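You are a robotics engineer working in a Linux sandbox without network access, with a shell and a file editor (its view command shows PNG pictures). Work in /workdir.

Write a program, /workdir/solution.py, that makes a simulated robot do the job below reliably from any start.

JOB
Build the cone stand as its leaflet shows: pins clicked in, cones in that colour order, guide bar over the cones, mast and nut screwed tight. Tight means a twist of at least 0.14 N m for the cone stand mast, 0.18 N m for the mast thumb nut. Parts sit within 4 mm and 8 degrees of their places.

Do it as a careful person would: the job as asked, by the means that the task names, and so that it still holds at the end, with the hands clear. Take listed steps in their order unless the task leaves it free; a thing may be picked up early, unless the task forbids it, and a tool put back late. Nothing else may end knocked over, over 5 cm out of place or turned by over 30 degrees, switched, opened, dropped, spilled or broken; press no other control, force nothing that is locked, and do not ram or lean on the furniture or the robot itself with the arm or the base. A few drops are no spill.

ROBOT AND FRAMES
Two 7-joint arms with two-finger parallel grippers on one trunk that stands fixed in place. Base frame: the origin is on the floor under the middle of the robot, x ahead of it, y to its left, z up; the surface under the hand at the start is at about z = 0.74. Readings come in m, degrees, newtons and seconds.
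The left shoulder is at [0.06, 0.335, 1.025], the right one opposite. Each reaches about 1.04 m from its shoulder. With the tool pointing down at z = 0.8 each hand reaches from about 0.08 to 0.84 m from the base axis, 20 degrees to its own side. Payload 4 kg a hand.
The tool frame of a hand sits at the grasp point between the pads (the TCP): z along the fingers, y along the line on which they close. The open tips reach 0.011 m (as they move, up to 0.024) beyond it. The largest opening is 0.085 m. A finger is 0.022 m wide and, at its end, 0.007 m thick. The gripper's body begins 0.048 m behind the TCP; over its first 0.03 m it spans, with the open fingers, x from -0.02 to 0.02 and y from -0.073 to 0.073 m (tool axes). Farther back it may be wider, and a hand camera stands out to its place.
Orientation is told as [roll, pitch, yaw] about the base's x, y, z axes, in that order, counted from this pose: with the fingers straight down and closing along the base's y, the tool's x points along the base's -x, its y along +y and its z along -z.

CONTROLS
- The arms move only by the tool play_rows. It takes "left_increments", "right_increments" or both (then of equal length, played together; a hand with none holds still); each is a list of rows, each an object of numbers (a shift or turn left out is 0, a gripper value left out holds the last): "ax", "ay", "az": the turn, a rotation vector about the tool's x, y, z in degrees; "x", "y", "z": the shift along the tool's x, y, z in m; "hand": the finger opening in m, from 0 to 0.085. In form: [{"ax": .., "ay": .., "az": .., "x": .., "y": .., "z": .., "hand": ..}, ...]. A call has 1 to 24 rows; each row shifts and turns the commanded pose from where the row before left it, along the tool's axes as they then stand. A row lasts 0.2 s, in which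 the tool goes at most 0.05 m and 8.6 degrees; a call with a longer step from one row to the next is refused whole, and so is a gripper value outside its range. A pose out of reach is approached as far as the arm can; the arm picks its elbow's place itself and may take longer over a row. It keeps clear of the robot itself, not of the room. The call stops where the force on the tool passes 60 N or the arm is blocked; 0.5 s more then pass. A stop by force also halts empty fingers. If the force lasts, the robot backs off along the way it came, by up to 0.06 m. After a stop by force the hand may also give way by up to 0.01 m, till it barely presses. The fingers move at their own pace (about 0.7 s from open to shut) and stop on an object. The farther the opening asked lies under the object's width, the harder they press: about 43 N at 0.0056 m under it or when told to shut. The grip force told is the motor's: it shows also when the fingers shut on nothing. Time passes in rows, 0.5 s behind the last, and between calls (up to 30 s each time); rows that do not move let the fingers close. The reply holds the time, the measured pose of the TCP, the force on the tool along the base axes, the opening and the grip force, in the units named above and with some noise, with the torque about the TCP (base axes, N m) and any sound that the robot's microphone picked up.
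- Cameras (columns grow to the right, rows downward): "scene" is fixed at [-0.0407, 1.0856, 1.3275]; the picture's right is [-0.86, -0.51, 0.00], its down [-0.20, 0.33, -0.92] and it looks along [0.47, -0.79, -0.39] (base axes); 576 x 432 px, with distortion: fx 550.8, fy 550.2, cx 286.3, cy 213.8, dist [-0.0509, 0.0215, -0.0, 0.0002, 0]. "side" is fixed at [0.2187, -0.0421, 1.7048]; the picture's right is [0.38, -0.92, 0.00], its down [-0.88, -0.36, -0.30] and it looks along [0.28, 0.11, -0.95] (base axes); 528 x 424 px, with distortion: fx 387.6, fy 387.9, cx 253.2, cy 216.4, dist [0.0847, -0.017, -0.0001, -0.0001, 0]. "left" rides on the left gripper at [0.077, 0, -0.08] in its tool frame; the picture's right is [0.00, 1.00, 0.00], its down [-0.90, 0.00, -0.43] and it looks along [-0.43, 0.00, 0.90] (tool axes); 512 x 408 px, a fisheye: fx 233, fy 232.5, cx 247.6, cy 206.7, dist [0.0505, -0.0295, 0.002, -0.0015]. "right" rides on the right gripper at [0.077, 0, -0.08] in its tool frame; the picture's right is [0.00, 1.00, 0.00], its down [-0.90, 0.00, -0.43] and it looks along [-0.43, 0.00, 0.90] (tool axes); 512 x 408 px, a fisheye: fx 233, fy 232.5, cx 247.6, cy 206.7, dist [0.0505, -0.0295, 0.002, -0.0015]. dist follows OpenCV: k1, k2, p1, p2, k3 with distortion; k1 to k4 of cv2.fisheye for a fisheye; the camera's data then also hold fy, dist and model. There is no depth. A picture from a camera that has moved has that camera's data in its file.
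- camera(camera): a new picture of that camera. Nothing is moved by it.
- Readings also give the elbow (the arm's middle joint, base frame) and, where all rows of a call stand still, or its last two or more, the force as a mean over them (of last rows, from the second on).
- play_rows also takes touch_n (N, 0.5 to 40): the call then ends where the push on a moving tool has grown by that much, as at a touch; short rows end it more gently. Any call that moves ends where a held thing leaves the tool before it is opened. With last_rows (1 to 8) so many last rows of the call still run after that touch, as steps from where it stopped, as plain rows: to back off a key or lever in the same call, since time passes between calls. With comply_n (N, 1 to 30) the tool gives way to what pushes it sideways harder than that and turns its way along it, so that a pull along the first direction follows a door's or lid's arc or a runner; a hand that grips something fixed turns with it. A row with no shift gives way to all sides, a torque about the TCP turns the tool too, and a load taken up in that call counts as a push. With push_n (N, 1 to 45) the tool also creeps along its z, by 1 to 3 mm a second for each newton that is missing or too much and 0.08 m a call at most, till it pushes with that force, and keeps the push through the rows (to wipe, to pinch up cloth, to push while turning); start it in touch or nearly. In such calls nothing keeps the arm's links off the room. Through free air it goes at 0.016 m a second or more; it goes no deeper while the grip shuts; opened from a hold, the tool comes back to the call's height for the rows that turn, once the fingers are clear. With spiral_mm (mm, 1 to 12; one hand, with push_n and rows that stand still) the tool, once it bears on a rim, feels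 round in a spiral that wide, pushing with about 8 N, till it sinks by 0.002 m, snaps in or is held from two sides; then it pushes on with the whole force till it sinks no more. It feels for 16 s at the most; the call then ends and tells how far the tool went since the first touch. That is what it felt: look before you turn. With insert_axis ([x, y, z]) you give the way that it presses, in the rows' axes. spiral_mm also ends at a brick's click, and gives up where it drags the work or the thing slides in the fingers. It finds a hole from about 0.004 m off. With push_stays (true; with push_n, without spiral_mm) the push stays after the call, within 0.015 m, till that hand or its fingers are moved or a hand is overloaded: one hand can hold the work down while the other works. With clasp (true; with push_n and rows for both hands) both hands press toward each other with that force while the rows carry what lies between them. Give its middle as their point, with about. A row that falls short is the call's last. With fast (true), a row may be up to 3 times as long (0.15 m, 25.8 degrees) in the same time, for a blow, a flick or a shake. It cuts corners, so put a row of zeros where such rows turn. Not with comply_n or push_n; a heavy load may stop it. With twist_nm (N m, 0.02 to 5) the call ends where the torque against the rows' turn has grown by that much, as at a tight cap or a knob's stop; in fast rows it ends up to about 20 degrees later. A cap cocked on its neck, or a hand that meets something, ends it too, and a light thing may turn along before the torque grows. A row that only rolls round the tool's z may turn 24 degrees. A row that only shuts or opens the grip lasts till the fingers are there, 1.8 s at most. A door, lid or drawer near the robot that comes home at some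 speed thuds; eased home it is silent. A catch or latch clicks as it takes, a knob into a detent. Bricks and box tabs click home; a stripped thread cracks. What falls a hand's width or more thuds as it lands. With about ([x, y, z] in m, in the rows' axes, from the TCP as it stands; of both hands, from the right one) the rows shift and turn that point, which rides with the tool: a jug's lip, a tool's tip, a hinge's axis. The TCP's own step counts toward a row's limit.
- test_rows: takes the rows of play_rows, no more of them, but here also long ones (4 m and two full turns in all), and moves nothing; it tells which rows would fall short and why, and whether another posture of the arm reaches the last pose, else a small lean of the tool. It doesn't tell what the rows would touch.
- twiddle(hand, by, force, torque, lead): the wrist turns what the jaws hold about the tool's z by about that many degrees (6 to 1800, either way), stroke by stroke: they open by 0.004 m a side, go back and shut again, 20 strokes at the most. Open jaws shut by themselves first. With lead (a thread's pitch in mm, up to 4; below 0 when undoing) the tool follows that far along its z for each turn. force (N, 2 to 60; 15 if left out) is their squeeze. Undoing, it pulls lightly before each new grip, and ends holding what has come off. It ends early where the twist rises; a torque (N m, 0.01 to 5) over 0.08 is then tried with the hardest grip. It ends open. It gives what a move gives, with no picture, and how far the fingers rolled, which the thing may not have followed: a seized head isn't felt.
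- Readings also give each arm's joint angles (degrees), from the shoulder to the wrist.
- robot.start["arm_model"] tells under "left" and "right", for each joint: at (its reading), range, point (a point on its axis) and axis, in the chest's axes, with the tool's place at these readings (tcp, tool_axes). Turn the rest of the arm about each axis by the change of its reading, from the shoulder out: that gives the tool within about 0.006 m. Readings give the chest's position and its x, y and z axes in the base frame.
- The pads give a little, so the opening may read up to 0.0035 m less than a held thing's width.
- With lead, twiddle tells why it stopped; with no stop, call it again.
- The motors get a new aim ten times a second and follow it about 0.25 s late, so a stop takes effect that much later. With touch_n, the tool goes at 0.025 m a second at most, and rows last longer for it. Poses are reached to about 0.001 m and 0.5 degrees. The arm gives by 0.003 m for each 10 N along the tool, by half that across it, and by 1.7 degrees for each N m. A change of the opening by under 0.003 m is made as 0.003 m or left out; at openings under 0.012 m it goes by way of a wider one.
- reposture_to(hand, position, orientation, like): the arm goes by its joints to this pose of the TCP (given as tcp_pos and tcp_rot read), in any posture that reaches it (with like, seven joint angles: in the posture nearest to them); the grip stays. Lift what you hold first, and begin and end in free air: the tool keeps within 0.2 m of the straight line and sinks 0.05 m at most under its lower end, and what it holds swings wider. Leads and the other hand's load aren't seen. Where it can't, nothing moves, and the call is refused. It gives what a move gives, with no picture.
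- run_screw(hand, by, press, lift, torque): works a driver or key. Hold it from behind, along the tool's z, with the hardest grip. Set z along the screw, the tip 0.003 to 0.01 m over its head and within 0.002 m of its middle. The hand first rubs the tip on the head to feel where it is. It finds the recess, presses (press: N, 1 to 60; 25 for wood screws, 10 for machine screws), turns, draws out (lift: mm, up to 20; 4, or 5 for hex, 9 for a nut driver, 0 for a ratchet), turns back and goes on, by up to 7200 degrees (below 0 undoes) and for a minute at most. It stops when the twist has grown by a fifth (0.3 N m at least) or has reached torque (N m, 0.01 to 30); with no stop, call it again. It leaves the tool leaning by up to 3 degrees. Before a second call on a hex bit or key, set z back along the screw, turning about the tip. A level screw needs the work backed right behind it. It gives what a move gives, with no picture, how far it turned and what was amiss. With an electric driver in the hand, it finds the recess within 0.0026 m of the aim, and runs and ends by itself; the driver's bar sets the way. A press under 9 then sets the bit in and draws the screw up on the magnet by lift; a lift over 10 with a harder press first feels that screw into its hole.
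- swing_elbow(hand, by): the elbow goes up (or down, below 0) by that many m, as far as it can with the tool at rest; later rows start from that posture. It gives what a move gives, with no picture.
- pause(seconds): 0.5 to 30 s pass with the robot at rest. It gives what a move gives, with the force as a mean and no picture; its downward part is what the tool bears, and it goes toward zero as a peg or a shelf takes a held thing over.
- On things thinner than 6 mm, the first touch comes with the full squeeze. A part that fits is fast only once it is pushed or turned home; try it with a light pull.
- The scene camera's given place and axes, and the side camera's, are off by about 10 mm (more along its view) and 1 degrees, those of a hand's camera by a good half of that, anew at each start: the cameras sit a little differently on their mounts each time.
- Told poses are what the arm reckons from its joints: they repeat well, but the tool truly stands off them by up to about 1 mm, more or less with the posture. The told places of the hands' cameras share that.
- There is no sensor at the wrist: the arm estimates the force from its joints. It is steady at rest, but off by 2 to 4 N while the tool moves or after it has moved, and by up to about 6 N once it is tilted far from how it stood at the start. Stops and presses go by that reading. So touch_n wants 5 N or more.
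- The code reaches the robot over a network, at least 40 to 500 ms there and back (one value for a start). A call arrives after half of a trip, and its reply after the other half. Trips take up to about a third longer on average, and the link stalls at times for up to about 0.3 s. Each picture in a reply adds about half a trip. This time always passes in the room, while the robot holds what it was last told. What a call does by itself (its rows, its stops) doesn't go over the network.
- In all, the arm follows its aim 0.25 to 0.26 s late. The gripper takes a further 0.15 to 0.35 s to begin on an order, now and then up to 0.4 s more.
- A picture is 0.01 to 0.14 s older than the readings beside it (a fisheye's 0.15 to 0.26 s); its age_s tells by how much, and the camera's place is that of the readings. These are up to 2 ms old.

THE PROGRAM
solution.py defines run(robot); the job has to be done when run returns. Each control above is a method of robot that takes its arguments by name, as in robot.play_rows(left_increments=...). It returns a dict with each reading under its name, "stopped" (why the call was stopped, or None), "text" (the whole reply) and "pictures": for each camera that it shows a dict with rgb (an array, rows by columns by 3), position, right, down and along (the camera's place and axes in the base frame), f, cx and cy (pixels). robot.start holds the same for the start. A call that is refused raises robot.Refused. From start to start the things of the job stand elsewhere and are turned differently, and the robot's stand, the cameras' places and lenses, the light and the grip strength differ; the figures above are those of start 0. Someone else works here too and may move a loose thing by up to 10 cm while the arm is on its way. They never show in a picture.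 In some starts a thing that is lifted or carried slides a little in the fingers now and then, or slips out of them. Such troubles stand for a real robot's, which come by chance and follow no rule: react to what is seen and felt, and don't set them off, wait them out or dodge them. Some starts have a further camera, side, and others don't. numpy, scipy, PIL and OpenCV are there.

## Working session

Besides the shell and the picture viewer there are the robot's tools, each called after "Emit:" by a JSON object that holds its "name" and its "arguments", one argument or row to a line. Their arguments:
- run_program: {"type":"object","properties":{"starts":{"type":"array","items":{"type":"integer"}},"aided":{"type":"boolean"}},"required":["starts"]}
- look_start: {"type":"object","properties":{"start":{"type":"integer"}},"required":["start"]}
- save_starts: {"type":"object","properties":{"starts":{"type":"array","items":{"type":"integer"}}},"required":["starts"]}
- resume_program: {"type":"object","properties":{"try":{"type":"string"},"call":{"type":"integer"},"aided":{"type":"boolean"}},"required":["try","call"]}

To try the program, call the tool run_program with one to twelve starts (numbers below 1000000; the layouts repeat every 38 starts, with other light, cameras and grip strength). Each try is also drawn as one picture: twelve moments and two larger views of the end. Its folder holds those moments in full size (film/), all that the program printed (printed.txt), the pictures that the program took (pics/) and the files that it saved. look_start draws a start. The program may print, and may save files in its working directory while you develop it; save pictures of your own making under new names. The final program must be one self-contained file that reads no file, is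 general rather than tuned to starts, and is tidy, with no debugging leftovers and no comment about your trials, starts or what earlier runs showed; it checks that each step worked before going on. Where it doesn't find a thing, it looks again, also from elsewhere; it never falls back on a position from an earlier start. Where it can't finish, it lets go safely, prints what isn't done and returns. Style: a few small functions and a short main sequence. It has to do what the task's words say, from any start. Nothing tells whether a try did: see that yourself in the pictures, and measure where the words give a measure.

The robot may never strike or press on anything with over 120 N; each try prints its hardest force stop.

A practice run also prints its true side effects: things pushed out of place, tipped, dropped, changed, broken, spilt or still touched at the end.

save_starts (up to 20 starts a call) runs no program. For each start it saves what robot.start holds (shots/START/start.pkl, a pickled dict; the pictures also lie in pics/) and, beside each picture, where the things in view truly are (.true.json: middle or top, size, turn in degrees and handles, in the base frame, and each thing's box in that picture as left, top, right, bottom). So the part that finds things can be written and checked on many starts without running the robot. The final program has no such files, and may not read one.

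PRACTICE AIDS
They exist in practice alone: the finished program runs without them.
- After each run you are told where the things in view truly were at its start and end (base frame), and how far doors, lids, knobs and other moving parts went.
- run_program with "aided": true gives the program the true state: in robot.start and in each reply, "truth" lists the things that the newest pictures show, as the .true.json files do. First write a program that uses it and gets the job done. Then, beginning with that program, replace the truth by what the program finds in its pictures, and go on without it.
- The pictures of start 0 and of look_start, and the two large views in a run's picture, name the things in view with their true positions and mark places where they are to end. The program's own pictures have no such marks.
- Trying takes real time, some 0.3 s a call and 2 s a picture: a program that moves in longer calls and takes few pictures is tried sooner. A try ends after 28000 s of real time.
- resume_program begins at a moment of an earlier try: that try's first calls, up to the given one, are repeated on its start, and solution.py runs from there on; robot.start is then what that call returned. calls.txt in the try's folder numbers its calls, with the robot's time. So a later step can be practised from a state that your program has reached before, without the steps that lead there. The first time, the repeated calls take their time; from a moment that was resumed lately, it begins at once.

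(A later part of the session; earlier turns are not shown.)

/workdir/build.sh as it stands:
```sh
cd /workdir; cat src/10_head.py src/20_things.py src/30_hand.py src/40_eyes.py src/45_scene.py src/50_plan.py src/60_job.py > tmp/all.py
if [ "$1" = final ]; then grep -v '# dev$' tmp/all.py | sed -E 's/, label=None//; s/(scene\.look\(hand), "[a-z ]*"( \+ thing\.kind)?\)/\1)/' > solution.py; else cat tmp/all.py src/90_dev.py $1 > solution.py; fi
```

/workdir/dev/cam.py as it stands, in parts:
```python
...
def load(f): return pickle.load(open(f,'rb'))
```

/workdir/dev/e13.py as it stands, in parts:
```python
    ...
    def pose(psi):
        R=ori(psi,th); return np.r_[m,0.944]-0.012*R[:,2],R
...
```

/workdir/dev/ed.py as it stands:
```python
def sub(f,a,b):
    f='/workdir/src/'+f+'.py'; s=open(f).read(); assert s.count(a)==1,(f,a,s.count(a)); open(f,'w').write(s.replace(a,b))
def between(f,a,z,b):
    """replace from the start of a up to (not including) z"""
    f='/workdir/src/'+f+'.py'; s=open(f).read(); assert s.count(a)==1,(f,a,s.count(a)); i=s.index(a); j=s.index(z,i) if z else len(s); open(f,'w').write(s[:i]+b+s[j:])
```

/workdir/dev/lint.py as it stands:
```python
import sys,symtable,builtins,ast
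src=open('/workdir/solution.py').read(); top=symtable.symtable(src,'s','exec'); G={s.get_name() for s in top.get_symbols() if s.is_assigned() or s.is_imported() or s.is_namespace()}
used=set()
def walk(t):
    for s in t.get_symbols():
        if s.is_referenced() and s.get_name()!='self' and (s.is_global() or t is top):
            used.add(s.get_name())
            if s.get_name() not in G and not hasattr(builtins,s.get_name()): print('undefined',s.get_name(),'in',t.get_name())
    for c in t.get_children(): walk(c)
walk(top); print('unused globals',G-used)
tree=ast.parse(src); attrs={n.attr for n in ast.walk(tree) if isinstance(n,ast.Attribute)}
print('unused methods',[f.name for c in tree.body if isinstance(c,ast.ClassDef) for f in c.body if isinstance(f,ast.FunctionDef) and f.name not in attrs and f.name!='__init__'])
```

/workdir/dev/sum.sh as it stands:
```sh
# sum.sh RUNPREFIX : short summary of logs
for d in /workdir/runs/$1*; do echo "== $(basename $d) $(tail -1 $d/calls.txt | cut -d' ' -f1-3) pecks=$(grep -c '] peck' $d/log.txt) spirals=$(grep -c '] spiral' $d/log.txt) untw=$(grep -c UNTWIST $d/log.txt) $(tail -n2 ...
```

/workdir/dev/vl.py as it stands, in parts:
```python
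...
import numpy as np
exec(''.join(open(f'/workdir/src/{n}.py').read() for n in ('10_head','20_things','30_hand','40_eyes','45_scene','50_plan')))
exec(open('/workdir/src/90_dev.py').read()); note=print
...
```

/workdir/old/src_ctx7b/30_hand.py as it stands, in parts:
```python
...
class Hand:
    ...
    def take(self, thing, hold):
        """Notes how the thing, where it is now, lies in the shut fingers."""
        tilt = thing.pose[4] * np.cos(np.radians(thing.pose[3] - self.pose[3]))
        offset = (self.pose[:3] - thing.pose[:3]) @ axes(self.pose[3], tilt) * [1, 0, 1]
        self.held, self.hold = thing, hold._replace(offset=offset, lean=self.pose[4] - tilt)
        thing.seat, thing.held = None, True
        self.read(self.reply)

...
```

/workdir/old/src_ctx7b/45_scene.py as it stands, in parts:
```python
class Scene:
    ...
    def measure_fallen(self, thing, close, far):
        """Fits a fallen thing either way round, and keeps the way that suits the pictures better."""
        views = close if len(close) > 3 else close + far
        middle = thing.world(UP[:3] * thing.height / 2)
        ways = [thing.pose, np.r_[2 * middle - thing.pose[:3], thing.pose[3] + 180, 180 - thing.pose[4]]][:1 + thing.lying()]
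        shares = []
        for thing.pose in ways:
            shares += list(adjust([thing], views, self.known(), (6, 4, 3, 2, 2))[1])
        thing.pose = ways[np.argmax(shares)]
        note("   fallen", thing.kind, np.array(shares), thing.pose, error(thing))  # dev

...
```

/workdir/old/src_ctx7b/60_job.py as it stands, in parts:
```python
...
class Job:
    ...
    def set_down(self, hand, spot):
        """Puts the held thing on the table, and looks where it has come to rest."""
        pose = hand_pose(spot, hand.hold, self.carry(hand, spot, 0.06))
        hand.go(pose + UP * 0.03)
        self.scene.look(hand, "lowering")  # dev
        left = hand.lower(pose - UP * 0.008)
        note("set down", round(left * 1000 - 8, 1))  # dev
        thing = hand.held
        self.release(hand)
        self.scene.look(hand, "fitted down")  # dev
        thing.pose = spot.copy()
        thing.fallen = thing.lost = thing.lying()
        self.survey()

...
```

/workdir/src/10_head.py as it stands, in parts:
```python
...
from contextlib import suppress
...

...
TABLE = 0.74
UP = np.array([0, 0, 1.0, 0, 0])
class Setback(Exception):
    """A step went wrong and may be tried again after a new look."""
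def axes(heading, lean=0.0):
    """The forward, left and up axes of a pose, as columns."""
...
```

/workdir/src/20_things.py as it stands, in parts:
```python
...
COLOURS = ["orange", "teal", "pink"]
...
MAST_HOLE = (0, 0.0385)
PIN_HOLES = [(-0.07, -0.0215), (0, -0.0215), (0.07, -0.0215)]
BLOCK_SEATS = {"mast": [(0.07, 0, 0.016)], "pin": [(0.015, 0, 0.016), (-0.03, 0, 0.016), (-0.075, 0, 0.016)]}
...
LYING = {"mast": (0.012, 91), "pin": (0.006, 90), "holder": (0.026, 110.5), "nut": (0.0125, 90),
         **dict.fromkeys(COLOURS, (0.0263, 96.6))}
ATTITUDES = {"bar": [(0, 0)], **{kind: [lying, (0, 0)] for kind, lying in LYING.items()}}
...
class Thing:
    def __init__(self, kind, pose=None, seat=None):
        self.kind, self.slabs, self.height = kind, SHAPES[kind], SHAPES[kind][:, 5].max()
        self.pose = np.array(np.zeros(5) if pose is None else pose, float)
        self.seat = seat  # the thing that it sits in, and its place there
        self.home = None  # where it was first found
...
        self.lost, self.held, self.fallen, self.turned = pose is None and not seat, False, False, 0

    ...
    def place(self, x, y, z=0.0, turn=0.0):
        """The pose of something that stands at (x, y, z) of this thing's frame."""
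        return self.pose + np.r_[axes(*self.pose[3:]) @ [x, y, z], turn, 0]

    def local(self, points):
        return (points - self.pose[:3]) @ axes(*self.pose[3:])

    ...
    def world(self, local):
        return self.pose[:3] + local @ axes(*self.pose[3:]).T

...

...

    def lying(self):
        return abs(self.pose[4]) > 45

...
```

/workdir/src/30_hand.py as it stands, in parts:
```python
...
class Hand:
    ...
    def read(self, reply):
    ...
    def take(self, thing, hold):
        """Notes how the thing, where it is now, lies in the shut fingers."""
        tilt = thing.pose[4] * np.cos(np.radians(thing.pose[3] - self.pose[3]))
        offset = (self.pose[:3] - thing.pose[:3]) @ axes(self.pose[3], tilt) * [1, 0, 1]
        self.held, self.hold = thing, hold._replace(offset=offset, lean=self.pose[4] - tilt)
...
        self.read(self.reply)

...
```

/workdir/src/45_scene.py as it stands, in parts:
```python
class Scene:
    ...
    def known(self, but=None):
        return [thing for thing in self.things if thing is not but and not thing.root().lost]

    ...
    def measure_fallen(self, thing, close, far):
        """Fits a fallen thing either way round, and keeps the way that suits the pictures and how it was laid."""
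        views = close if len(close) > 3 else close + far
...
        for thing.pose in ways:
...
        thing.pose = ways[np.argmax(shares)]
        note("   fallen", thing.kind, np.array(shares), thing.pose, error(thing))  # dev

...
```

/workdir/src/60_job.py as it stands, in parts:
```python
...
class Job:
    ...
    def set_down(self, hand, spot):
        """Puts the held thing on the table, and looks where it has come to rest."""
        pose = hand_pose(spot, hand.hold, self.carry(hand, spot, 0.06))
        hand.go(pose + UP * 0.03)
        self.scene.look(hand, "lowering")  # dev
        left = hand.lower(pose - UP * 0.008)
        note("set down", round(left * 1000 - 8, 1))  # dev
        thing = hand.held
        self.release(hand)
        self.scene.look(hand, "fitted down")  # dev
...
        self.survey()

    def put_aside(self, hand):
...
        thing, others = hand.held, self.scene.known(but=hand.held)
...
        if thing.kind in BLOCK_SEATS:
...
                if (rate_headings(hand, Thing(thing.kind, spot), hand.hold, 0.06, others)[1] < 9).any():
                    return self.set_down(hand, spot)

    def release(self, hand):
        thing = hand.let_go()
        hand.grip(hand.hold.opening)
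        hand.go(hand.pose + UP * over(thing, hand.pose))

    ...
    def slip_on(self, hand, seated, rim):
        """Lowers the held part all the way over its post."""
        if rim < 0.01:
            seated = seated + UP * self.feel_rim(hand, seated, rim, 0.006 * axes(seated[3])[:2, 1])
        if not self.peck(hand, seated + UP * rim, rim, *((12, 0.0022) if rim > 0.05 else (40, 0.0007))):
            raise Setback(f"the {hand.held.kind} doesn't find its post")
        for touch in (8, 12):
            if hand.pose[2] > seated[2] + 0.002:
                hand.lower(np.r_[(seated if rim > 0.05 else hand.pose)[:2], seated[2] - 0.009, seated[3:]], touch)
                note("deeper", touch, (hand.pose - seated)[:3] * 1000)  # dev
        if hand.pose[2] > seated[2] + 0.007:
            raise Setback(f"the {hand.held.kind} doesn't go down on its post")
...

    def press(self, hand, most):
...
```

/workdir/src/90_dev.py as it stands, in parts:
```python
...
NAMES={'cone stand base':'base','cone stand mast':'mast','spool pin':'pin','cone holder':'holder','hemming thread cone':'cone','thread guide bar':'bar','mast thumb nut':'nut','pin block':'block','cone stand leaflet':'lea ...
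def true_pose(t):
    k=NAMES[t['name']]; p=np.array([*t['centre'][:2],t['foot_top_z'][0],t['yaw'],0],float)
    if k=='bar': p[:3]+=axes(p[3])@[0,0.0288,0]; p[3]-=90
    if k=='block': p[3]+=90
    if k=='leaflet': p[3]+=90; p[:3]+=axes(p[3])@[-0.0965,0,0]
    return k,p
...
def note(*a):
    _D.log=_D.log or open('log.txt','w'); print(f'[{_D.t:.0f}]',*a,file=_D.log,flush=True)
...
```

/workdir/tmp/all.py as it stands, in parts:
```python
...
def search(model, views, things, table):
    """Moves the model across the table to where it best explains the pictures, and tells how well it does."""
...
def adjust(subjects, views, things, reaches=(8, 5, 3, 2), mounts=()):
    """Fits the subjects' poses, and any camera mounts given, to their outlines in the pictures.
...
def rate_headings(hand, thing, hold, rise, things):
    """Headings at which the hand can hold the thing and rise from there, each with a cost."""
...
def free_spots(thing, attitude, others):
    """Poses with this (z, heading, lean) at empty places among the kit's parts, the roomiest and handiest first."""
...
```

View /workdir/tmp/a.png

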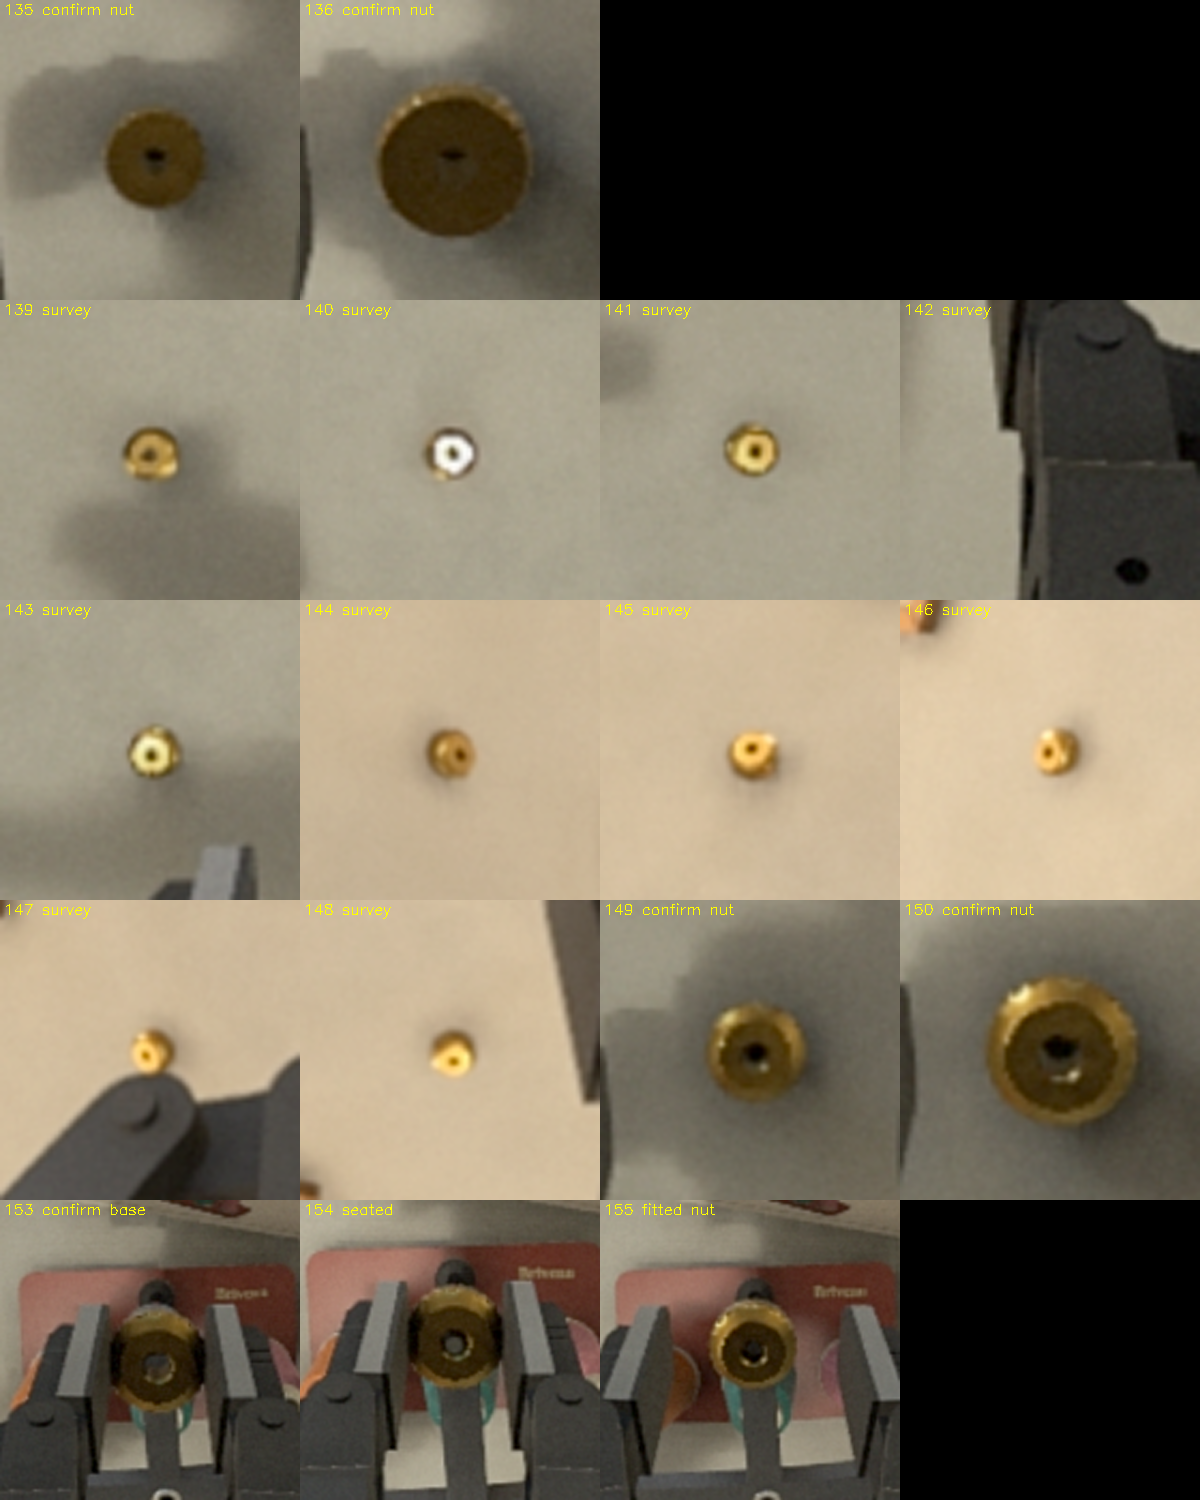

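```bash
cd /workdir && cp -r src old/src_ctx7b && cat > dev/e9.py <<'EOF'
from ed import *
sub('10_head','from itertools import permutations','from itertools import permutations, product')
sub('20_things','''        self.home = None  # where it was first found
''','''        self.home = None  # where it was first found
        self.laid = np.zeros(3)  # the way that its top pointed when a hand put it down
''')
sub('20_things','''    def lying(self):
''','''    def flipped(self):
        """Its pose when turned end over end."""
        return np.r_[self.world(UP[:3] * self.height), self.pose[3] + 180, 180 - self.pose[4]]

    def lying(self):
''')
sub('30_hand','thing.seat, thing.held = None, True','thing.seat, thing.held, thing.laid = None, True, np.zeros(3)')
between('45_scene','        middle = thing.world(UP[:3] * thing.height / 2)\n        ways','        note("   fallen"','''        ways, shares = [thing.pose, thing.flipped()][:1 + thing.lying()], []
        for thing.pose in ways:
            _, (share,) = adjust([thing], views, self.known(), (6, 4, 3, 2, 2))
            shares.append(share + 0.15 * thing.laid @ axes(*thing.pose[3:])[:, 2])
        thing.pose = ways[np.argmax(shares)]
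''')
sub('45_scene','keeps the way that suits the pictures better.','keeps the way that suits the pictures and how it was laid.')
sub('60_job','''        thing.pose = spot.copy()
        thing.fallen = thing.lost = thing.lying()
''','''        thing.pose, thing.laid = spot.copy(), axes(*spot[3:])[:, 2]
        thing.fallen, thing.lost = thing.lying(), thing.lying() and thing.kind != "nut"
''')
between('60_job','    def put_aside(self, hand):','    def release(','''    def put_aside(self, hand):
        """Puts the held thing on a free spot, upright if the grip allows; a mast or pin is laid as flat as the hand can."""
        thing, others = hand.held, self.scene.known(but=hand.held)
        attitudes = [*ATTITUDES[thing.kind][::-1], (thing.height, 180)]
        if thing.kind in BLOCK_SEATS:
            attitudes = [(LYING[thing.kind][0], min(max(69 - hand.hold.lean, 51 + hand.hold.lean), 90))]
        for (z, lean), heading in product(attitudes, range(0, 360, 45)):
            for spot in free_spots(thing, (TABLE + z, heading, lean), others):
                if (rate_headings(hand, Thing(thing.kind, spot), hand.hold, 0.06, others)[1] < 9).any():
                    return self.set_down(hand, spot)

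''')
sub('60_job','''            raise Setback(f"the {hand.held.kind} doesn't go down on its post")
''','''            raise Setback(f"the {hand.held.kind} doesn't go down on its post")
        if hand.held.kind == "nut" and hand.pose[2] < seated[2] - 0.003:
            hand.held.pose = hand.held.flipped()
            hand.take(hand.held, hand.hold)
            raise Setback("the nut is upside down, for its thread doesn't catch")
''')
EOF
./py e9.py; sh build.sh; ./py lint.py; cat dev/vl.py | head -40; awk '$2>995 && $2<1016' runs/040_start108/calls.txt
```

```text
unused globals {'run'}
unused methods []
import sys,glob,time,pickle; sys.path.insert(0,'/workdir'); sys.path.insert(0,'/workdir/dev')
import numpy as np
exec(''.join(open(f'/workdir/src/{n}.py').read() for n in ('10_head','20_things','30_hand','40_eyes','45_scene','50_plan')))
exec(open('/workdir/src/90_dev.py').read()); note=print
from cam import save,load
np.set_printoptions(suppress=True,precision=3,linewidth=200)
class H: pass
def mkview(v,mounts):
    h=H(); h.name=v['hand']; h.mount=mounts[int(h.name=='right')]; h.opening=v['w']; h.axes=v['axes']; h.pose=np.r_[v['tcp']+PAD*v['axes'][:,2],0,0]
    w=View(h,v['pic']); w.v=v; return w
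def loadrun(run,labels=('survey','calibrate')):
    out=[]
    for f in sorted(glob.glob(f'/workdir/runs/{run}/v*.pkl')):
        v=load(f); v['n']=int(f[-7:-4])
        if labels and v['label'] not in labels: break
        out.append(v)
    return out
def truths(vs):
    T=[]
    for v in vs:
        for t in v['truth']:
            if t['name'] in NAMES:
                k,p=true_pose(t)
                if not any(a==k and np.linalg.norm(q[:2]-p[:2])<0.02 for a,q in T): T.append((k,p))
    return T
def err(th,T):
    k='cone' if th.kind in COLOURS else 'leaflet' if th.kind=='print' else th.kind
    c=[p for a,p in T if a==k]
    if not c: return np.full(3,np.nan)
    p=min(c,key=lambda p:np.linalg.norm(p[:2]-th.pose[:2]))
    return np.r_[(th.pose[:2]-p[:2])*1000,(th.pose[3]-p[3]+90)%180-90 if k in('base','block','bar','leaflet') else 0]
def overlay(view,things,subjects=None,reach=2,sc=2,crop=None):
    im=cv2.resize((255*(view.picture['rgb']/255.)**.75).astype(np.uint8),None,fx=sc,fy=sc,interpolation=cv2.INTER_CUBIC)
    cover=view.cover(things); b=cv2.resize(view.blind(),None,fx=sc,fy=sc); im[b>0]=im[b>0]//2+np.array([0,0,60],np.uint8)
    for i,t in enumerate(things):
        if t.kind not in TINTS or (subjects and t not in subjects): continue
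        P,N,S=edges(view,cover,t,i+1,reach)
        for px,s in zip(view.pixels(view.seen(t.world(P))),S):
            u,r=np.round((px+.5)*sc-.5).astype(int)
            if 0<=u<im.shape[1] and 0<=r<im.shape[0]: im[r,u]=(0,255,0) if s>.5 else (255,0,255)
710 996.4 s play_rows
711 996.5 s camera
712 998.7 s play_rows
713 999.5 s play_rows
714 999.6 s camera
715 1002.6 s play_rows
716 1003.5 s play_rows
717 1003.6 s camera
718 1008.1 s play_rows
719 1012.3 s play_rows
720 1013.5 s play_rows
721 1014.3 s play_rows
722 1014.5 s camera
723 1015.7 s play_rows
```

```bash
cd /workdir && cat > dev/mkres.py <<'EOF'
from vl import *
# mkres.py RUN n "step name" : harness that goes on from the state saved with view n
run,n,first=sys.argv[1],int(sys.argv[2]),sys.argv[3]
v=load(f'/workdir/runs/{run}/v{n:03d}.pkl'); v0=load(f'/workdir/runs/{run}/v018.pkl')
base=Thing('base',v['things'][0][1]); blk=Thing('block',v['things'][1][1])
rows=[(p.tolist(),s,((base if s=='base' else blk).local(p[:3]).tolist() if s else None),h[1].tolist(),bool(l)) for (k,p,s),h,l in zip(v['things'],v0['things'],v['lost'])]
open('/workdir/dev/x_res.py','w').write(f'''

# ---- dev harness: go on from a saved state
_steps = steps
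def steps(job):
    S = job.scene
    for m, v in zip(S.mounts, {v['mounts'].tolist()}): m[:] = v
    for t, (p, s, loc, home, lost) in zip(S.things, {rows}):
        t.pose, t.home, t.lost = np.array(p), np.array(home), lost and not s
        t.seat = s and ((S.base, (*loc, -90)) if s == "base" else (S.block, tuple(loc)))
        t.fallen = t.lying()
    on = False
    if any(t.lost for t in S.things) or {len(sys.argv)>4}: yield "looking", job.survey
    for s in _steps(job):
        on = on or s[0] == {first!r}
        if on: yield s
''')
EOF
./py mkres.py 040_start108 149 "setting the nut on"; sh build.sh dev/x_res.py; ./py lint.py
```

```text
unused globals {'run'}
unused methods []
```

Emit:
{"name": "resume_program", "arguments": {
  "try": "040_start108",
  "call": 716,
  "aided": true
}}

```text
start 108: the program ran to its end; ended at 2192 s after 673 calls; force stops 0; side effects: none; picture: runs/041_start108/film.png
truly, at the start (base frame, m): cone stand base middle [0.671, 0.085, 0.748], turned -78.0 degrees; cone holder middle [0.47, -0.365, 0.762], turned -176.0 degrees; hemming thread cone middle [0.482, -0.206, 0.789], turned 90.0 degrees; cone holder middle [0.364, -0.086, 0.762], turned 134.0 degrees; hemming thread cone middle [0.579, -0.319, 0.789], turned -18.0 degrees; cone holder middle [0.707, -0.322, 0.762], turned -75.0 degrees; hemming thread cone middle [0.666, -0.181, 0.789], turned -96.0 degrees; thread guide bar middle [0.413, 0.079, 0.746], turned 170.0 degrees; cone stand mast middle [0.634, -0.073, 0.869], turned -78.0 degrees; spool pin middle [0.492, -0.102, 0.796], turned -78.0 degrees; spool pin middle [0.536, -0.093, 0.796], turned -78.0 degrees; spool pin middle [0.58, -0.084, 0.796], turned -78.0 degrees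; mast thumb nut middle [0.527, 0.069, 0.747], turned 94.0 degrees; pin block middle [0.565, -0.087, 0.753], turned -78.0 degrees; quilt block frame middle [0.595, 0.335, 0.749], turned -90.0 degrees; square patch middle [0.495, 0.485, 0.753], turned -90.0 degrees
truly, at the end (base frame, m): cone stand base middle [0.671, 0.085, 0.748], turned -78.0 degrees; cone holder middle [0.649, 0.08, 0.778], turned 179.0 degrees; hemming thread cone middle [0.635, 0.148, 0.81], turned 90.0 degrees; cone holder middle [0.635, 0.149, 0.778], turned 138.0 degrees; hemming thread cone middle [0.65, 0.079, 0.81], turned -17.0 degrees; cone holder middle [0.664, 0.012, 0.778], turned -75.0 degrees; hemming thread cone middle [0.665, 0.012, 0.81], turned -80.0 degrees; thread guide bar middle [0.68, 0.087, 0.952], turned -77.0 degrees; cone stand mast middle [0.708, 0.093, 0.859], turned -58.0 degrees; spool pin middle [0.634, 0.149, 0.786], turned -72.0 degrees; spool pin middle [0.649, 0.08, 0.786], turned -37.0 degrees; spool pin middle [0.664, 0.012, 0.786], turned -78.0 degrees; mast thumb nut middle [0.708, 0.093, 0.966], turned -80.0 degrees; square patch middle [0.495, 0.485, 0.753], turned -90.0 degrees; strip patch middle [0.525, 0.55, 0.753], turned -90.0 degrees; strip patch middle [0.54, 0.615, 0.753], turned -90.0 degrees
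```

```bash
cd /workdir; grep -v -E ' stroke |UNTWIST| -> |stock|confirm nut$' runs/041_start108/log.txt | sed -E 's/ \[\[.*//; s/np.float64//g' | cut -c1-200; grep ' stroke ' runs/041_start108/log.txt | tail -5 | cut -c1-150
```

```text
[0] plan nut 2.3 left 0.015 15 40.0 [-59.1, 19.8, -45.1, 78.0, 14.2, 87.8, 15.1]
[1013]    see nut True 50 0.67 [ 1.256  0.032  0.    -0.05  -0.   ] [0.7, 0.0]
[1015]    see nut True 50 0.79 [ 0.18  -0.147  0.    -0.082 -0.   ] [0.9, -0.1]
[1021] v2 gripped nut: off [-0.6  0.6  0.5] tilt 180 w 0.0252
[1024] v3 lifted nut: off [-1.2  0.3  0.2] tilt 180 w 0.0252
[1029] v4 confirm base nut: off [-0.7 -0.1  0. ] tilt 180 w 0.0252
[1029]    see base True 75 0.92 [ 0.251 -0.188 -0.     0.332  0.   ] [0.1, -0.5, 0.2]
[1029]    joints [  0.709   0.091   1.001 -10.251  14.7  ] [12.9, 46.8, -23.4, 46.5, 21.7, 75.3, -20.1]
[1029] rim 0.2
[1029] peck 0 [  0.397   0.049 -14.089]
[1029] SETBACK the nut is upside down, for its thread doesn't catch
[1093] v10 lowering nut: off [-0.8  0.3  0.3] tilt 180 w 0.0249
[1093] set down -0.2
[1099] v11 fitted down base(0.671,0.085,0.74 y-78 t0) bar(0.68,0.086,0.939 y-76 t7) nut(0.541,0.001,0.74 y179 t180)
[1225]    fallen nut [0.878 0.574] [  0.541   0.001   0.756   1.164 181.732] ('L', [0.3, -0.0, 1.1], 'tilt', 180)
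[1225] relay nut inf 18.5 [ 0.54   0.02   0.752 90.    90.   ] left [-0.005  0.     0.014] 135 -178.83579965404314
[1240]    see nut True 50 0.88 [ 0.363 -0.781  0.     0.088  0.   ] ('L', [0.7, -0.8, 1.1], 'tilt', 180)
[1242]    see nut True 50 0.55 [ 0.741 -0.515  0.     0.081 -0.   ] ('L', [1.0, -0.5, 1.1], 'tilt', 180)
[1248] v32 gripped nut: off [ 0.3 -0.7 -0.1] tilt 180 w 0.0249
[1248] STOPPED 1250.7 stopped in row 1 (left hand): the held thing left the tool; the commanded pose is now the measured one [   0.537    0.001    0.797 -178.819  -47.   ] [-0.7  1.1  0.9]
[1248] SETBACK the nut slipped out of the fingers
[1304]    candidate nut False 0.53 0.83 [ 0.538  0.001  0.74   0.041 -0.   ] [-0.9, 1.0]
[1304] plan nut 2.6 left 0.016 25 10.0 [-62.6, 21.2, -51.1, 77.7, 16.4, 88.4, 13.1]
[1316]    see nut True 50 0.79 [ 1.668 -0.576  0.    -0.081  0.   ] [0.7, 0.4]
[1319]    see nut True 50 0.72 [-0.007 -1.006  0.     0.042  0.   ] [0.7, -0.6]
[1325] v45 gripped nut: off [-0.8 -0.1  0.5] tilt 180 w 0.0255
[1328] v46 lifted nut: off [-0.9  0.7  0.3] tilt 179 w 0.0255
[1332] v47 confirm base nut: off [-0.9 -0.   0.5] tilt 180 w 0.0255
[1332]    see base True 77 0.89 [ 0.677  0.597 -0.    -0.941  0.   ] [0.7, 0.3, -1.1]
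[1332]    joints [ 0.708  0.093  1.002 10.116 24.7  ] [11.2, 43.9, -35.1, 59.5, 44.1, 68.1, -56.4]
[1332] rim 0.0
[1332] peck 0 [ -0.394  -0.169 -14.118]
[1332] SETBACK the nut is upside down, for its thread doesn't catch
[1392] v53 lowering nut: off [-1.3 -0.   0.8] tilt 180 w 0.0252
[1392] set down -0.2
[1398] v54 fitted down 
[1565]    fallen nut [0.899 0.613] [  0.48    0.001   0.755   0.53  182.897] None
[1565] relay nut inf 19.3 [ 0.54   0.02   0.752 90.    90.   ] left [-0.004  0.     0.013] 150 -179.47041558169101
[1580]    see nut True 50 0.8 [-0.005 -0.885 -0.     0.021 -0.   ] None
[1583]    see nut True 50 0.73 [ 0.47  -0.389  0.     0.116  0.   ] None
[1588] v75 gripped nut: off [-0.3 -0.3  0.1] tilt 180 w 0.0252
[1591] v76 lifted nut: off [-0.3 -0.5 -0.5] tilt 179 w 0.0252
[1598] v77 lowering nut: off [-0.4 -0.7 -0.3] tilt 87 w 0.0252
[1598] set down 0.6
[1603] v78 fitted down base(0.671,0.085,0.74 y-78 t0) bar(0.68,0.085,0.939 y-75 t7) nut(0.536,0.012,0.736 y0 t90)
[1724]    fallen nut [0.754 0.442] [ 0.537  0.02   0.752 88.936 92.013] ('L', [0.4, 0.5, -0.1], 'tilt', 90)
[1724] relay nut 3.8 3.6 [  0.54    0.      0.74  191.755   0.   ] right [-0.004  0.     0.013] 55 -91.06355749142699
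[1738]    see nut True 50 0.89 [-1.32   0.607 -0.     0.86  -0.   ] ('L', [-0.8, 1.1, -0.1], 'tilt', 90)
[1740]    see nut True 50 0.74 [-0.881  0.719  0.    -0.303 -0.   ] ('L', [-0.6, 1.2, -0.1], 'tilt', 90)
[1746] v99 gripped nut: off [0.5 0.4 0.1] tilt 90 w 0.0261
[1749] v100 lifted nut: off [0.3 0.7 0.9] tilt 90 w 0.0261
[1754] v101 lowering nut: off [ 0.1 -0.4 -0. ] tilt 2 w 0.0261
[1754] set down -0.5
[1760] v102 fitted down base(0.671,0.085,0.74 y-78 t0) bar(0.68,0.085,0.939 y-75 t7) nut(0.54,0.002,0.74 y-43 t0)
[1810] plan nut 2.1 left 0.015 15 10.0 [38.7, 34.4, 15.4, 54.6, 6.0, 94.8, -100.4]
[1816]    see nut True 50 0.75 [ 0.092 -0.311 -0.    -0.031  0.   ] [-0.2, -0.6]
[1820]    see nut True 50 0.76 [ 0.372 -0.136 -0.    -0.146  0.   ] [0.2, -0.7]
[1827] v115 gripped nut: off [-0.   0.   0.5] tilt 0 w 0.0261
[1831] v116 lifted nut: off [-0.6  0.7  0.3] tilt 1 w 0.0261
[1836] v117 confirm base nut: off [-0.3  0.  -0.2] tilt 0 w 0.0261
[1836]    see base True 75 0.9 [ 0.191  0.052 -0.     0.205  0.   ] [-0.1, -0.4, 0.1]
[1836]    joints [  0.709   0.092   1.    -10.2    14.6  ] [17.5, 45.5, -10.3, 46.8, 11.2, 74.1, -15.4]
[1836] rim 0.2
[1836] peck 0 [-0.824 -0.094 -8.005]
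[1843] v118 seated nut: off [0.2 0.4 0.3] tilt 0 w 0.0261
[1846] v119 fitted nut base(0.671,0.085,0.74 y-78 t0) bar(0.68,0.085,0.938 y-75 t7) mast(0.708,0.093,0.746 y-59 t0) nut(0.708,0.093,0.964 y-63 t0)
[1846] strokes left 18 40.0 -80.0 [16.8, 45.1, -12.1, 47.3, 12.7, 73.8, -16.4]
[1850]    see base True 71 0.93 [ 0.447  0.688 -0.     0.041  0.   ] [0.4, 0.3, 0.1]
[2058] square left [ 0.677  0.086  0.96  12.102 15.   ]
[2063] v122 square base(0.671,0.085,0.74 y-78 t0) holder(0.649,0.08,0.756 y179 t0) cone(0.65,0.079,0.761 y-17 t0) bar(0.679,0.091,0.945 y-87 t1) mast(0.708,0.093,0.746 y-59 t0) pin(0.649,0.08,0.746 y-
[2072] v123 squared base(0.671,0.085,0.74 y-78 t0) holder(0.649,0.08,0.756 y179 t0) cone(0.65,0.079,0.761 y-17 t0) bar(0.679,0.087,0.945 y-77 t1) mast(0.708,0.093,0.746 y-59 t0) pin(0.649,0.08,0.746 y
[2072] strokes left 18 40.0 -80.0 [28.4, 42.0, 6.2, 53.7, 4.6, 72.2, -37.3]
[2076]    see base True 71 0.95 [-0.088 -0.086 -0.    -0.013  0.   ] [0.3, 0.2, 0.1]
[2076]   stroke 2181 8 0.0249 39.9 [-0.2, 0.03, -0.45] True False [32.1, 49.7, 14.8, 44.2, 3.6, 76.6, -56.1]
[2076]   stroke 2189 8 0.0249 39.6 [-0.01, -0.22, -0.43] True False [32.2, 49.5, 14.9, 44.6, 3.7, 76.3, -55.9]
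[2076]   stroke 2203 13 0.0249 40.2 [-0.08, -0.09, -0.23] True False [31.6, 48.2, 13.6, 47.2, 4.0, 73.6, -51.3]
[2076]   stroke 2214 12 0.0249 40.1 [-0.06, -0.24, -0.41] True False [31.6, 48.6, 13.8, 46.3, 3.7, 74.6, -52.2]
[2125] v125 stroke base(0.671,0.085,0.74 y-78 t0) bar(0.68,0.087,0.946 y-77 t0) mast(0.708,0.093,0.746 y-58 t0) nut(0.708,0.093,0.958 y-80 t0)
```

```bash
cd /workdir && awk -F'[][]' '$2>=365 && $2<=1010' runs/040_start98/log.txt | grep -v -E 'UNTWIST| -> |stock|confirm pin$|candidate' | sed -E 's/ \[\[.*//; s/np.float64//g' | cut -c1-170 | awk '/peck/{n++; if(n>3 && n%6) next} {print}' | head -70
```

```text
[368] v43 gripped pin: off [-1.1  0.4  0.5] tilt 0 w 0.0115
[371] v44 lifted pin: off [-1.1  0.2  0.1] tilt 1 w 0.0115
[371] STOPPED 372.8 stopped in row 4 (left hand): the held thing left the tool; the commanded pose is now the measured one [  0.611   0.106   0.817 -99.6     0.1  ] [ 0.6
[371] SETBACK the pin slipped out of the fingers
[481]    fallen pin [0.64  0.782] [  0.627   0.026   0.744 266.9    71.334] ('L', [0.3, -1.9, 0.9], 'tilt', 72)
[481] plan pin 7.7 left 0.047 -50 -93.09953850100857 [-31.2, 14.4, -2.8, 79.6, 0.2, 85.7, 28.4]
[495]    see pin True 97 0.74 [ 0.091  0.423 -0.     0.491  0.   ] ('L', [0.0, -1.5, 0.9], 'tilt', 72)
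[497]    see pin True 96 0.72 [-0.415 -0.297 -0.     0.196  0.   ] ('L', [-0.3, -2.2, 0.9], 'tilt', 72)
[502] v65 gripped pin: off [-1.9  0.3 -1. ] tilt 72 w 0.0118
[504] v66 lifted pin: off [-1.8  0.5 -1.6] tilt 72 w 0.0118
[509] v67 confirm base pin: off [-1.6 -0.5 -0.2] tilt 1 w 0.0118
[509]    see base True 98 0.73 [-1.02  -1.69  -0.    -0.124 -0.   ] [-1.3, -3.3, -0.5]
[509]    joints [   0.601    0.113    0.818 -130.224  -49.7  ] [45.9, 55.9, -1.0, 82.5, 57.7, 65.2, 46.6]
[509] rim 0.4
[509] peck 0 [ 0.271 -0.041 -0.084]
[509] peck 1 [-0.363  0.681 -0.08 ]
[509] peck 2 [ 0.152 -1.078  0.068]
[509] peck 5 [ 1.792 -1.359 -0.084]
[509] peck 11 [ 1.088  2.426 -0.8  ]
[509] peck 17 [-2.992  0.092 -1.616]
[509] click False [  0.412   0.798 -12.323] [ 4.  11.3 36.6]
[615] v68 seated pin: off [-2.8  0.7 12.2] tilt 27 w 0.0118
[615] top False [-0.183  0.007 -6.761]
[615] SETBACK the pin doesn't click in
[739]    fallen pin [0.623 0.772] [  0.598   0.109   0.764 228.419  91.364] ('L', [0.3, -1.3, 1.2], 'tilt', 90)
[739] relay pin inf 9.5 [ 0.5    0.08   0.746  0.    90.   ] left [0.011 0.    0.047] -120 -131.5814539106666
[756]    see bar False 67 0.23 [-0.298  0.624  0.    -0.003  0.   ] [-0.2, -1.0, -0.2]
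[756]    see pin True 109 0.78 [-0.191  0.127 -0.    -0.142  0.   ] ('L', [0.2, -1.3, 1.2], 'tilt', 90)
[761]    see pin True 107 0.9 [-1.051 -0.515  0.     0.046 -0.   ] ('L', [-0.8, -1.8, 1.2], 'tilt', 90)
[766] v89 gripped pin: off [-1.5 -0.2 -1.2] tilt 90 w 0.0118
[769] v90 lifted pin: off [-1.5 -0.3 -1.6] tilt 90 w 0.0118
[776] v91 lowering pin: off [-0.3  0.9 -1.1] tilt 88 w 0.0118
[776] set down 0.8
[781] v92 fitted down base(0.644,0.187,0.74 y-102 t0) pin(0.461,0.083,0.74 y90 t90)
[930]    fallen pin [0.759 0.647] [ 0.501  0.082  0.746 -0.11  90.817] ('L', [0.4, -1.2, -0.3], 'tilt', 90)
[930] plan pin 0.7 right 0.047 55 179.88998272224848 [27.0, 50.4, -39.3, 72.1, 32.0, 68.2, 98.6]
[937]    see pin True 106 0.76 [-0.135  0.199 -0.    -0.18  -0.   ] ('L', [0.3, -0.8, -0.3], 'tilt', 90)
[939]    see pin True 107 0.68 [ 1.108  0.445 -0.    -0.255 -0.   ] ('L', [1.5, -0.5, -0.3], 'tilt', 90)
[944] v113 gripped pin: off [ 0.4 -0.   0.3] tilt 90 w 0.0115
[947] v114 lifted pin: off [ 0.5 -0.3  0.2] tilt 90 w 0.0115
[952] v115 confirm base pin: off [ 0.1 -0.6 -0.3] tilt 1 w 0.0115
[952]    see base True 69 0.86 [ 1.174  0.983  0.    -0.33  -0.   ] [1.0, -0.5, -0.7]
[952]    joints [  0.611   0.111   0.818 109.91   54.701] [0.5, 80.7, -55.0, 48.4, -0.7, 62.6, 94.3]
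[952] rim 0.9
[952] click True [-0.094  1.066 -6.975] [-1.1 -2.7 20.1]
[969] v116 seated pin: off [-0.3  0.5  0.1] tilt 1 w 0.0115
[973] v117 fitted pin base(0.644,0.187,0.74 y-102 t0) pin(0.607,0.124,0.746 y-70 t0)
[973] plan holder 1.3 left 0.035 0 50.0 [-50.3, 17.1, -30.7, 78.4, 8.8, 86.6, 20.3]
[985] v118 confirm holder
[985]    see holder True 73 0.87 [-0.681  0.055 -0.     0.06  -0.   ] [-0.5, -1.2]
[988] v119 confirm holder
[988]    see holder True 79 0.89 [ 0.063  0.132 -0.     0.09   0.   ] [-0.4, -1.1]
[994] v120 gripped holder: off [ 1.7 -0.6  0.5] tilt 0 w 0.0248
[997] v121 lifted holder: off [ 2.  -0.1  0.6] tilt 0 w 0.0248
[1002] v122 confirm base holder: off [1.5 1.1 0.2] tilt 0 w 0.0248
[1002]    see base True 62 0.89 [-1.219 -1.43  -0.     0.342  0.   ] [-0.3, -2.0, -0.4]
[1002]    joints [ 0.639  0.26   0.877 49.9   -0.   ] [-5.6, 47.4, -25.7, 68.3, 20.2, 68.6, -70.0]
[1008] v123 seated holder: off [1.2 0.3 0.6] tilt 0 w 0.0248
```

```bash
cd /workdir && cat > dev/st1.py <<'EOF'
import re,glob,numpy as np
np.set_printoptions(suppress=True,precision=2,linewidth=200)
rows=[]
for f in sorted(glob.glob('/workdir/runs/04[0]_*/log.txt')+glob.glob('/workdir/runs/03[6-9]_*/log.txt')):
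    L=open(f).read().splitlines(); cal=None
    for i,l in enumerate(L):
        m=re.search(r'see base True (\d+) ([\d.]+) \[(.*?)\] \[(.*?)\]',l)
        if not m or i+1>=len(L) or 'joints' not in L[i+1]: continue
        sh=np.array(m[3].split(),float); er=np.array(m[4].split(','),float)
        pose=np.array(re.search(r'joints \[(.*?)\]',L[i+1])[1].split(),float)
        pk=[];kind=None
        for k in L[i+2:i+60]:
            q=re.search(r'peck (\d+) \[(.*?)\]',k)
            if q: pk.append(np.array(q[2].split(),float))
            q=re.search(r'seated (\w+)',k)
            if q: kind=q[1]; break
            if 'SETBACK' in k: break
        if pk: rows.append((f.split('/')[3],kind,pose[4],sh[:2],er,len(pk),pk[-1]))
for kinds in (['mast'],['pin'],['holder'],['orange','teal','pink'],['bar'],['nut']):
    R=[r for r in rows if r[1] in kinds]
    E=np.array([r[4] for r in R]); P=np.array([r[6][:2] for r in R])
    print(kinds,len(R),'base err rms',np.sqrt((E**2).mean(0)),'max',abs(E).max(0),'pecks',np.bincount([r[5] for r in R]),'found rms',np.sqrt((P**2).mean(0)), 'corr',[round(np.corrcoef(E[:,i],P[:,i])[0,1],2) for i in (0,1)])
for r in rows:
    if r[5]>6 or r[1] is None: print(r)
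EOF
./py st1.py | sed 's/np.float64//g; s/array//g'
```

```text
['mast'] 14 base err rms [0.77 1.42 0.29] max [1.4 2.5 0.5] pecks [0 7 2 1 0 1 0 0 1 0 0 0 0 1 0 0 0 0 0 0 0 0 0 0 1] found rms [1.07 1.67] corr [(-0.73), (-0.55)]
['pin'] 43 base err rms [0.83 1.17 0.41] max [2.  3.3 1.5] pecks [ 0 25 10  2  1  3  0  0  0  0  0  0  0  0  0  0  0  1  0  0  0  1] found rms [1.11 0.86] corr [(-0.23), (-0.24)]
['holder'] 36 base err rms [0.93 1.   0.38] max [2.1 2.1 0.9] pecks [ 0 36] found rms [0.59 0.6 ] corr [(-0.34), (-0.62)]
['orange', 'teal', 'pink'] 35 base err rms [1.03 0.92 0.42] max [2.6 2.  0.9] pecks [ 0 35] found rms [0.69 0.43] corr [(-0.05), (-0.04)]
['bar'] 12 base err rms [1.   0.74 0.55] max [1.9 1.2 0.9] pecks [0 9 3] found rms [0.56 0.53] corr [(-0.05), (-0.57)]
['nut'] 12 base err rms [0.73 0.81 0.54] max [1.4 1.5 1.1] pecks [0 9 2 1] found rms [0.9  0.58] corr [(0.0), (-0.27)]
('040_start100', 'mast', (-40.5), ([0.48, 1.3 ]), ([-0.8,  1.5, -0.1]), 24, ([ 1.02, -4.43, -5.3 ]))
('040_start101', 'pin', (-0.1), ([-1.49, -1.23]), ([-0.7, -1.9, -1.5]), 17, ([ 2.89,  2.3 , -5.6 ]))
('040_start107', 'mast', (-40.1), ([1.19, 1.21]), ([ 1.4,  1.5, -0.3]), 13, ([-2.4 , -1.87, -5.21]))
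('040_start110', 'mast', (-39.9), ([-0.26,  1.9 ]), ([-0.2,  2.1,  0.3]), 8, ([-0.64, -2.92, -5.51]))
('040_start98', 'pin', (-49.7), ([-1.02, -1.69]), ([-1.3, -3.3, -0.5]), 21, ([-2.68, -2.5 , -2.8 ]))
```

```bash
cd /workdir && cat > dev/st2.py <<'EOF'
import re,glob,numpy as np,pickle
from vl import *
np.set_printoptions(suppress=True,precision=2,linewidth=200)
rows=[]
for d in sorted(glob.glob('/workdir/runs/040_*')+glob.glob('/workdir/runs/039_*')):
    L=open(d+'/log.txt').read().splitlines(); V=[load(f) for f in sorted(glob.glob(d+'/v*.pkl'))]
    i0=next(i for i,v in enumerate(V) if v['label'].startswith('confirm')); cal=V[i0]['things'][0][1]
    tb=lambda v:[true_pose(t)[1] for t in v['truth'] if t['name']=='cone stand base']
    tr=[tb(v)[0] for v in V if tb(v)]
    print(d[-8:],'cal err',((cal-tr[0])*[1e3,1e3,0,1,0])[:2],'moved',((tr[-1]-tr[0])*[1e3,1e3,0,1,0])[[0,1,3]])
    pk=None
    for l in L:
        q=re.search(r'peck (\d+) \[(.*?)\]',l)
        if q: pk=np.array(q[2].split(),float)
        q=re.search(r'v(\d+) seated (\w+)',l)
        if q and q[2] in('mast','pin','bar','nut'):
            v=V[int(q[1])]; now=v['things'][0][1]; th=v['things'][v['held']][1]
            # where the held part is by the hand, against its seat by the calibrated and by the last base
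            holes=[Thing('base',b).place(*h)[:2] for b in (cal,now) for h in (MAST_HOLE,*PIN_HOLES)]
            k=np.argmin([np.linalg.norm(h-th[:2]) for h in holes[:4]])
            rows.append((q[2],(th[:2]-holes[k])*1e3,(th[:2]-holes[4+k])*1e3))
for kind in ('mast','pin','bar','nut'):
    A=np.array([r[1] for r in rows if r[0]==kind]);B=np.array([r[2] for r in rows if r[0]==kind])
    print(kind,len(A),[(w,round(float(np.sqrt(((A*(1-w)+B*w)**2).sum(1).mean())),2),round(float(np.linalg.norm(A*(1-w)+B*w,axis=1).max()),1)) for w in (0,.25,.5,.75,1)])
EOF
./py st2.py
```

```text
_start95 cal err [-0.38 -0.23] moved [0. 0. 0.]
_start96 cal err [0.08 0.05] moved [0. 0. 0.]
start100 cal err [-1.27  0.24] moved [-1.  0.  0.]
start101 cal err [-0.37 -1.06] moved [-1.  0.  0.]
start102 cal err [-1.63 -0.32] moved [0. 0. 0.]
start103 cal err [-0.37  0.78] moved [1. 0. 0.]
start105 cal err [0.5  0.31] moved [0. 0. 0.]
start106 cal err [-0.94 -0.38] moved [0. 0. 0.]
start107 cal err [0.26 0.34] moved [0. 0. 0.]
start108 cal err [-0.29 -0.47] moved [0. 0. 0.]
start110 cal err [0.09 0.19] moved [0. 1. 0.]
_start97 cal err [-0.43  0.37] moved [0. 0. 0.]
_start98 cal err [-0.31 -1.42] moved [0. 0. 1.]
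_start99 cal err [ 0.93 -0.13] moved [1. 0. 0.]
mast 14 [(0, 1.41, 3.5), (0.25, 1.48, 3.8), (0.5, 1.62, 4.0), (0.75, 1.83, 4.3), (1, 2.07, 4.6)]
pin 43 [(0, 1.31, 3.3), (0.25, 1.21, 2.7), (0.5, 1.18, 2.2), (0.75, 1.21, 3.0), (1, 1.31, 3.8)]
bar 12 [(0, 0.91, 1.5), (0.25, 0.85, 1.4), (0.5, 0.8, 1.3), (0.75, 0.78, 1.2), (1, 0.78, 1.3)]
nut 12 [(0, 1.1, 1.7), (0.25, 1.06, 1.6), (0.5, 1.03, 1.5), (0.75, 1.03, 1.6), (1, 1.04, 1.6)]
```

```bash
cd /workdir && cat > dev/st3.py <<'EOF'
import re,glob,numpy as np,pickle
from vl import *
np.set_printoptions(suppress=True,precision=2,linewidth=200)
rows=[]
for d in sorted(glob.glob('/workdir/runs/040_*')+glob.glob('/workdir/runs/039_*')):
    V=[load(f) for f in sorted(glob.glob(d+'/v*.pkl'))]
    i0=next(i for i,v in enumerate(V) if v['label'].startswith('confirm'))
    for i,v in enumerate(V):
        if v['label']!='gripped': continue
        j=v['held']; k=v['things'][j][0]; kk='cone' if k in COLOURS else k
        T=[true_pose(t)[1] for t in v['truth'] if NAMES.get(t['name'])==kk]
        now=v['things'][j][1]; cal=V[i0]['things'][j][1]; first=V[i-1]['things'][j][1]
        if not T or np.linalg.norm(now[:2]-cal[:2])>0.01: continue
        t=min(T,key=lambda p:np.linalg.norm(p[:2]-now[:2])); f=axes(v['pose'][3])[:2,0]
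        rows.append((kk,(cal-t)[:2]@f*1e3,(first-t)[:2]@f*1e3,(now-t)[:2]@f*1e3))
for kind in ('mast','pin','holder','cone','bar','nut'):
    A=np.array([r[1:] for r in rows if r[0]==kind])
    print(kind,len(A),'rms cal/first/last',np.sqrt((A**2).mean(0)),'mean',A.mean(0),'max',abs(A).max(0),'half',np.sqrt(((A[:,0]+A[:,2])**2).mean())/2)
EOF
./py st3.py
```

```text
mast 14 rms cal/first/last [0.83 1.34 1.51] mean [ 0.05 -0.47 -0.22] max [2.34 2.75 3.16] half 1.0853100370619648
pin 42 rms cal/first/last [0.57 0.97 0.91] mean [-0.19 -0.43 -0.43] max [1.35 2.54 2.11] half 0.6460773798095778
holder 34 rms cal/first/last [0.94 0.9  0.88] mean [-0.3  -0.27 -0.29] max [2.12 2.06 2.06] half 0.8441205283644561
cone 35 rms cal/first/last [0.72 0.79 0.75] mean [-0.04 -0.4  -0.34] max [1.29 2.21 2.09] half 0.5821506551067963
bar 12 rms cal/first/last [0.92 0.68 0.71] mean [ 0.17 -0.28 -0.31] max [2.13 1.2  1.74] half 0.6124506576448755
nut 12 rms cal/first/last [0.8  1.01 1.02] mean [ 0.14  0.09 -0.33] max [1.68 2.17 2.13] half 0.8386254211601016
```

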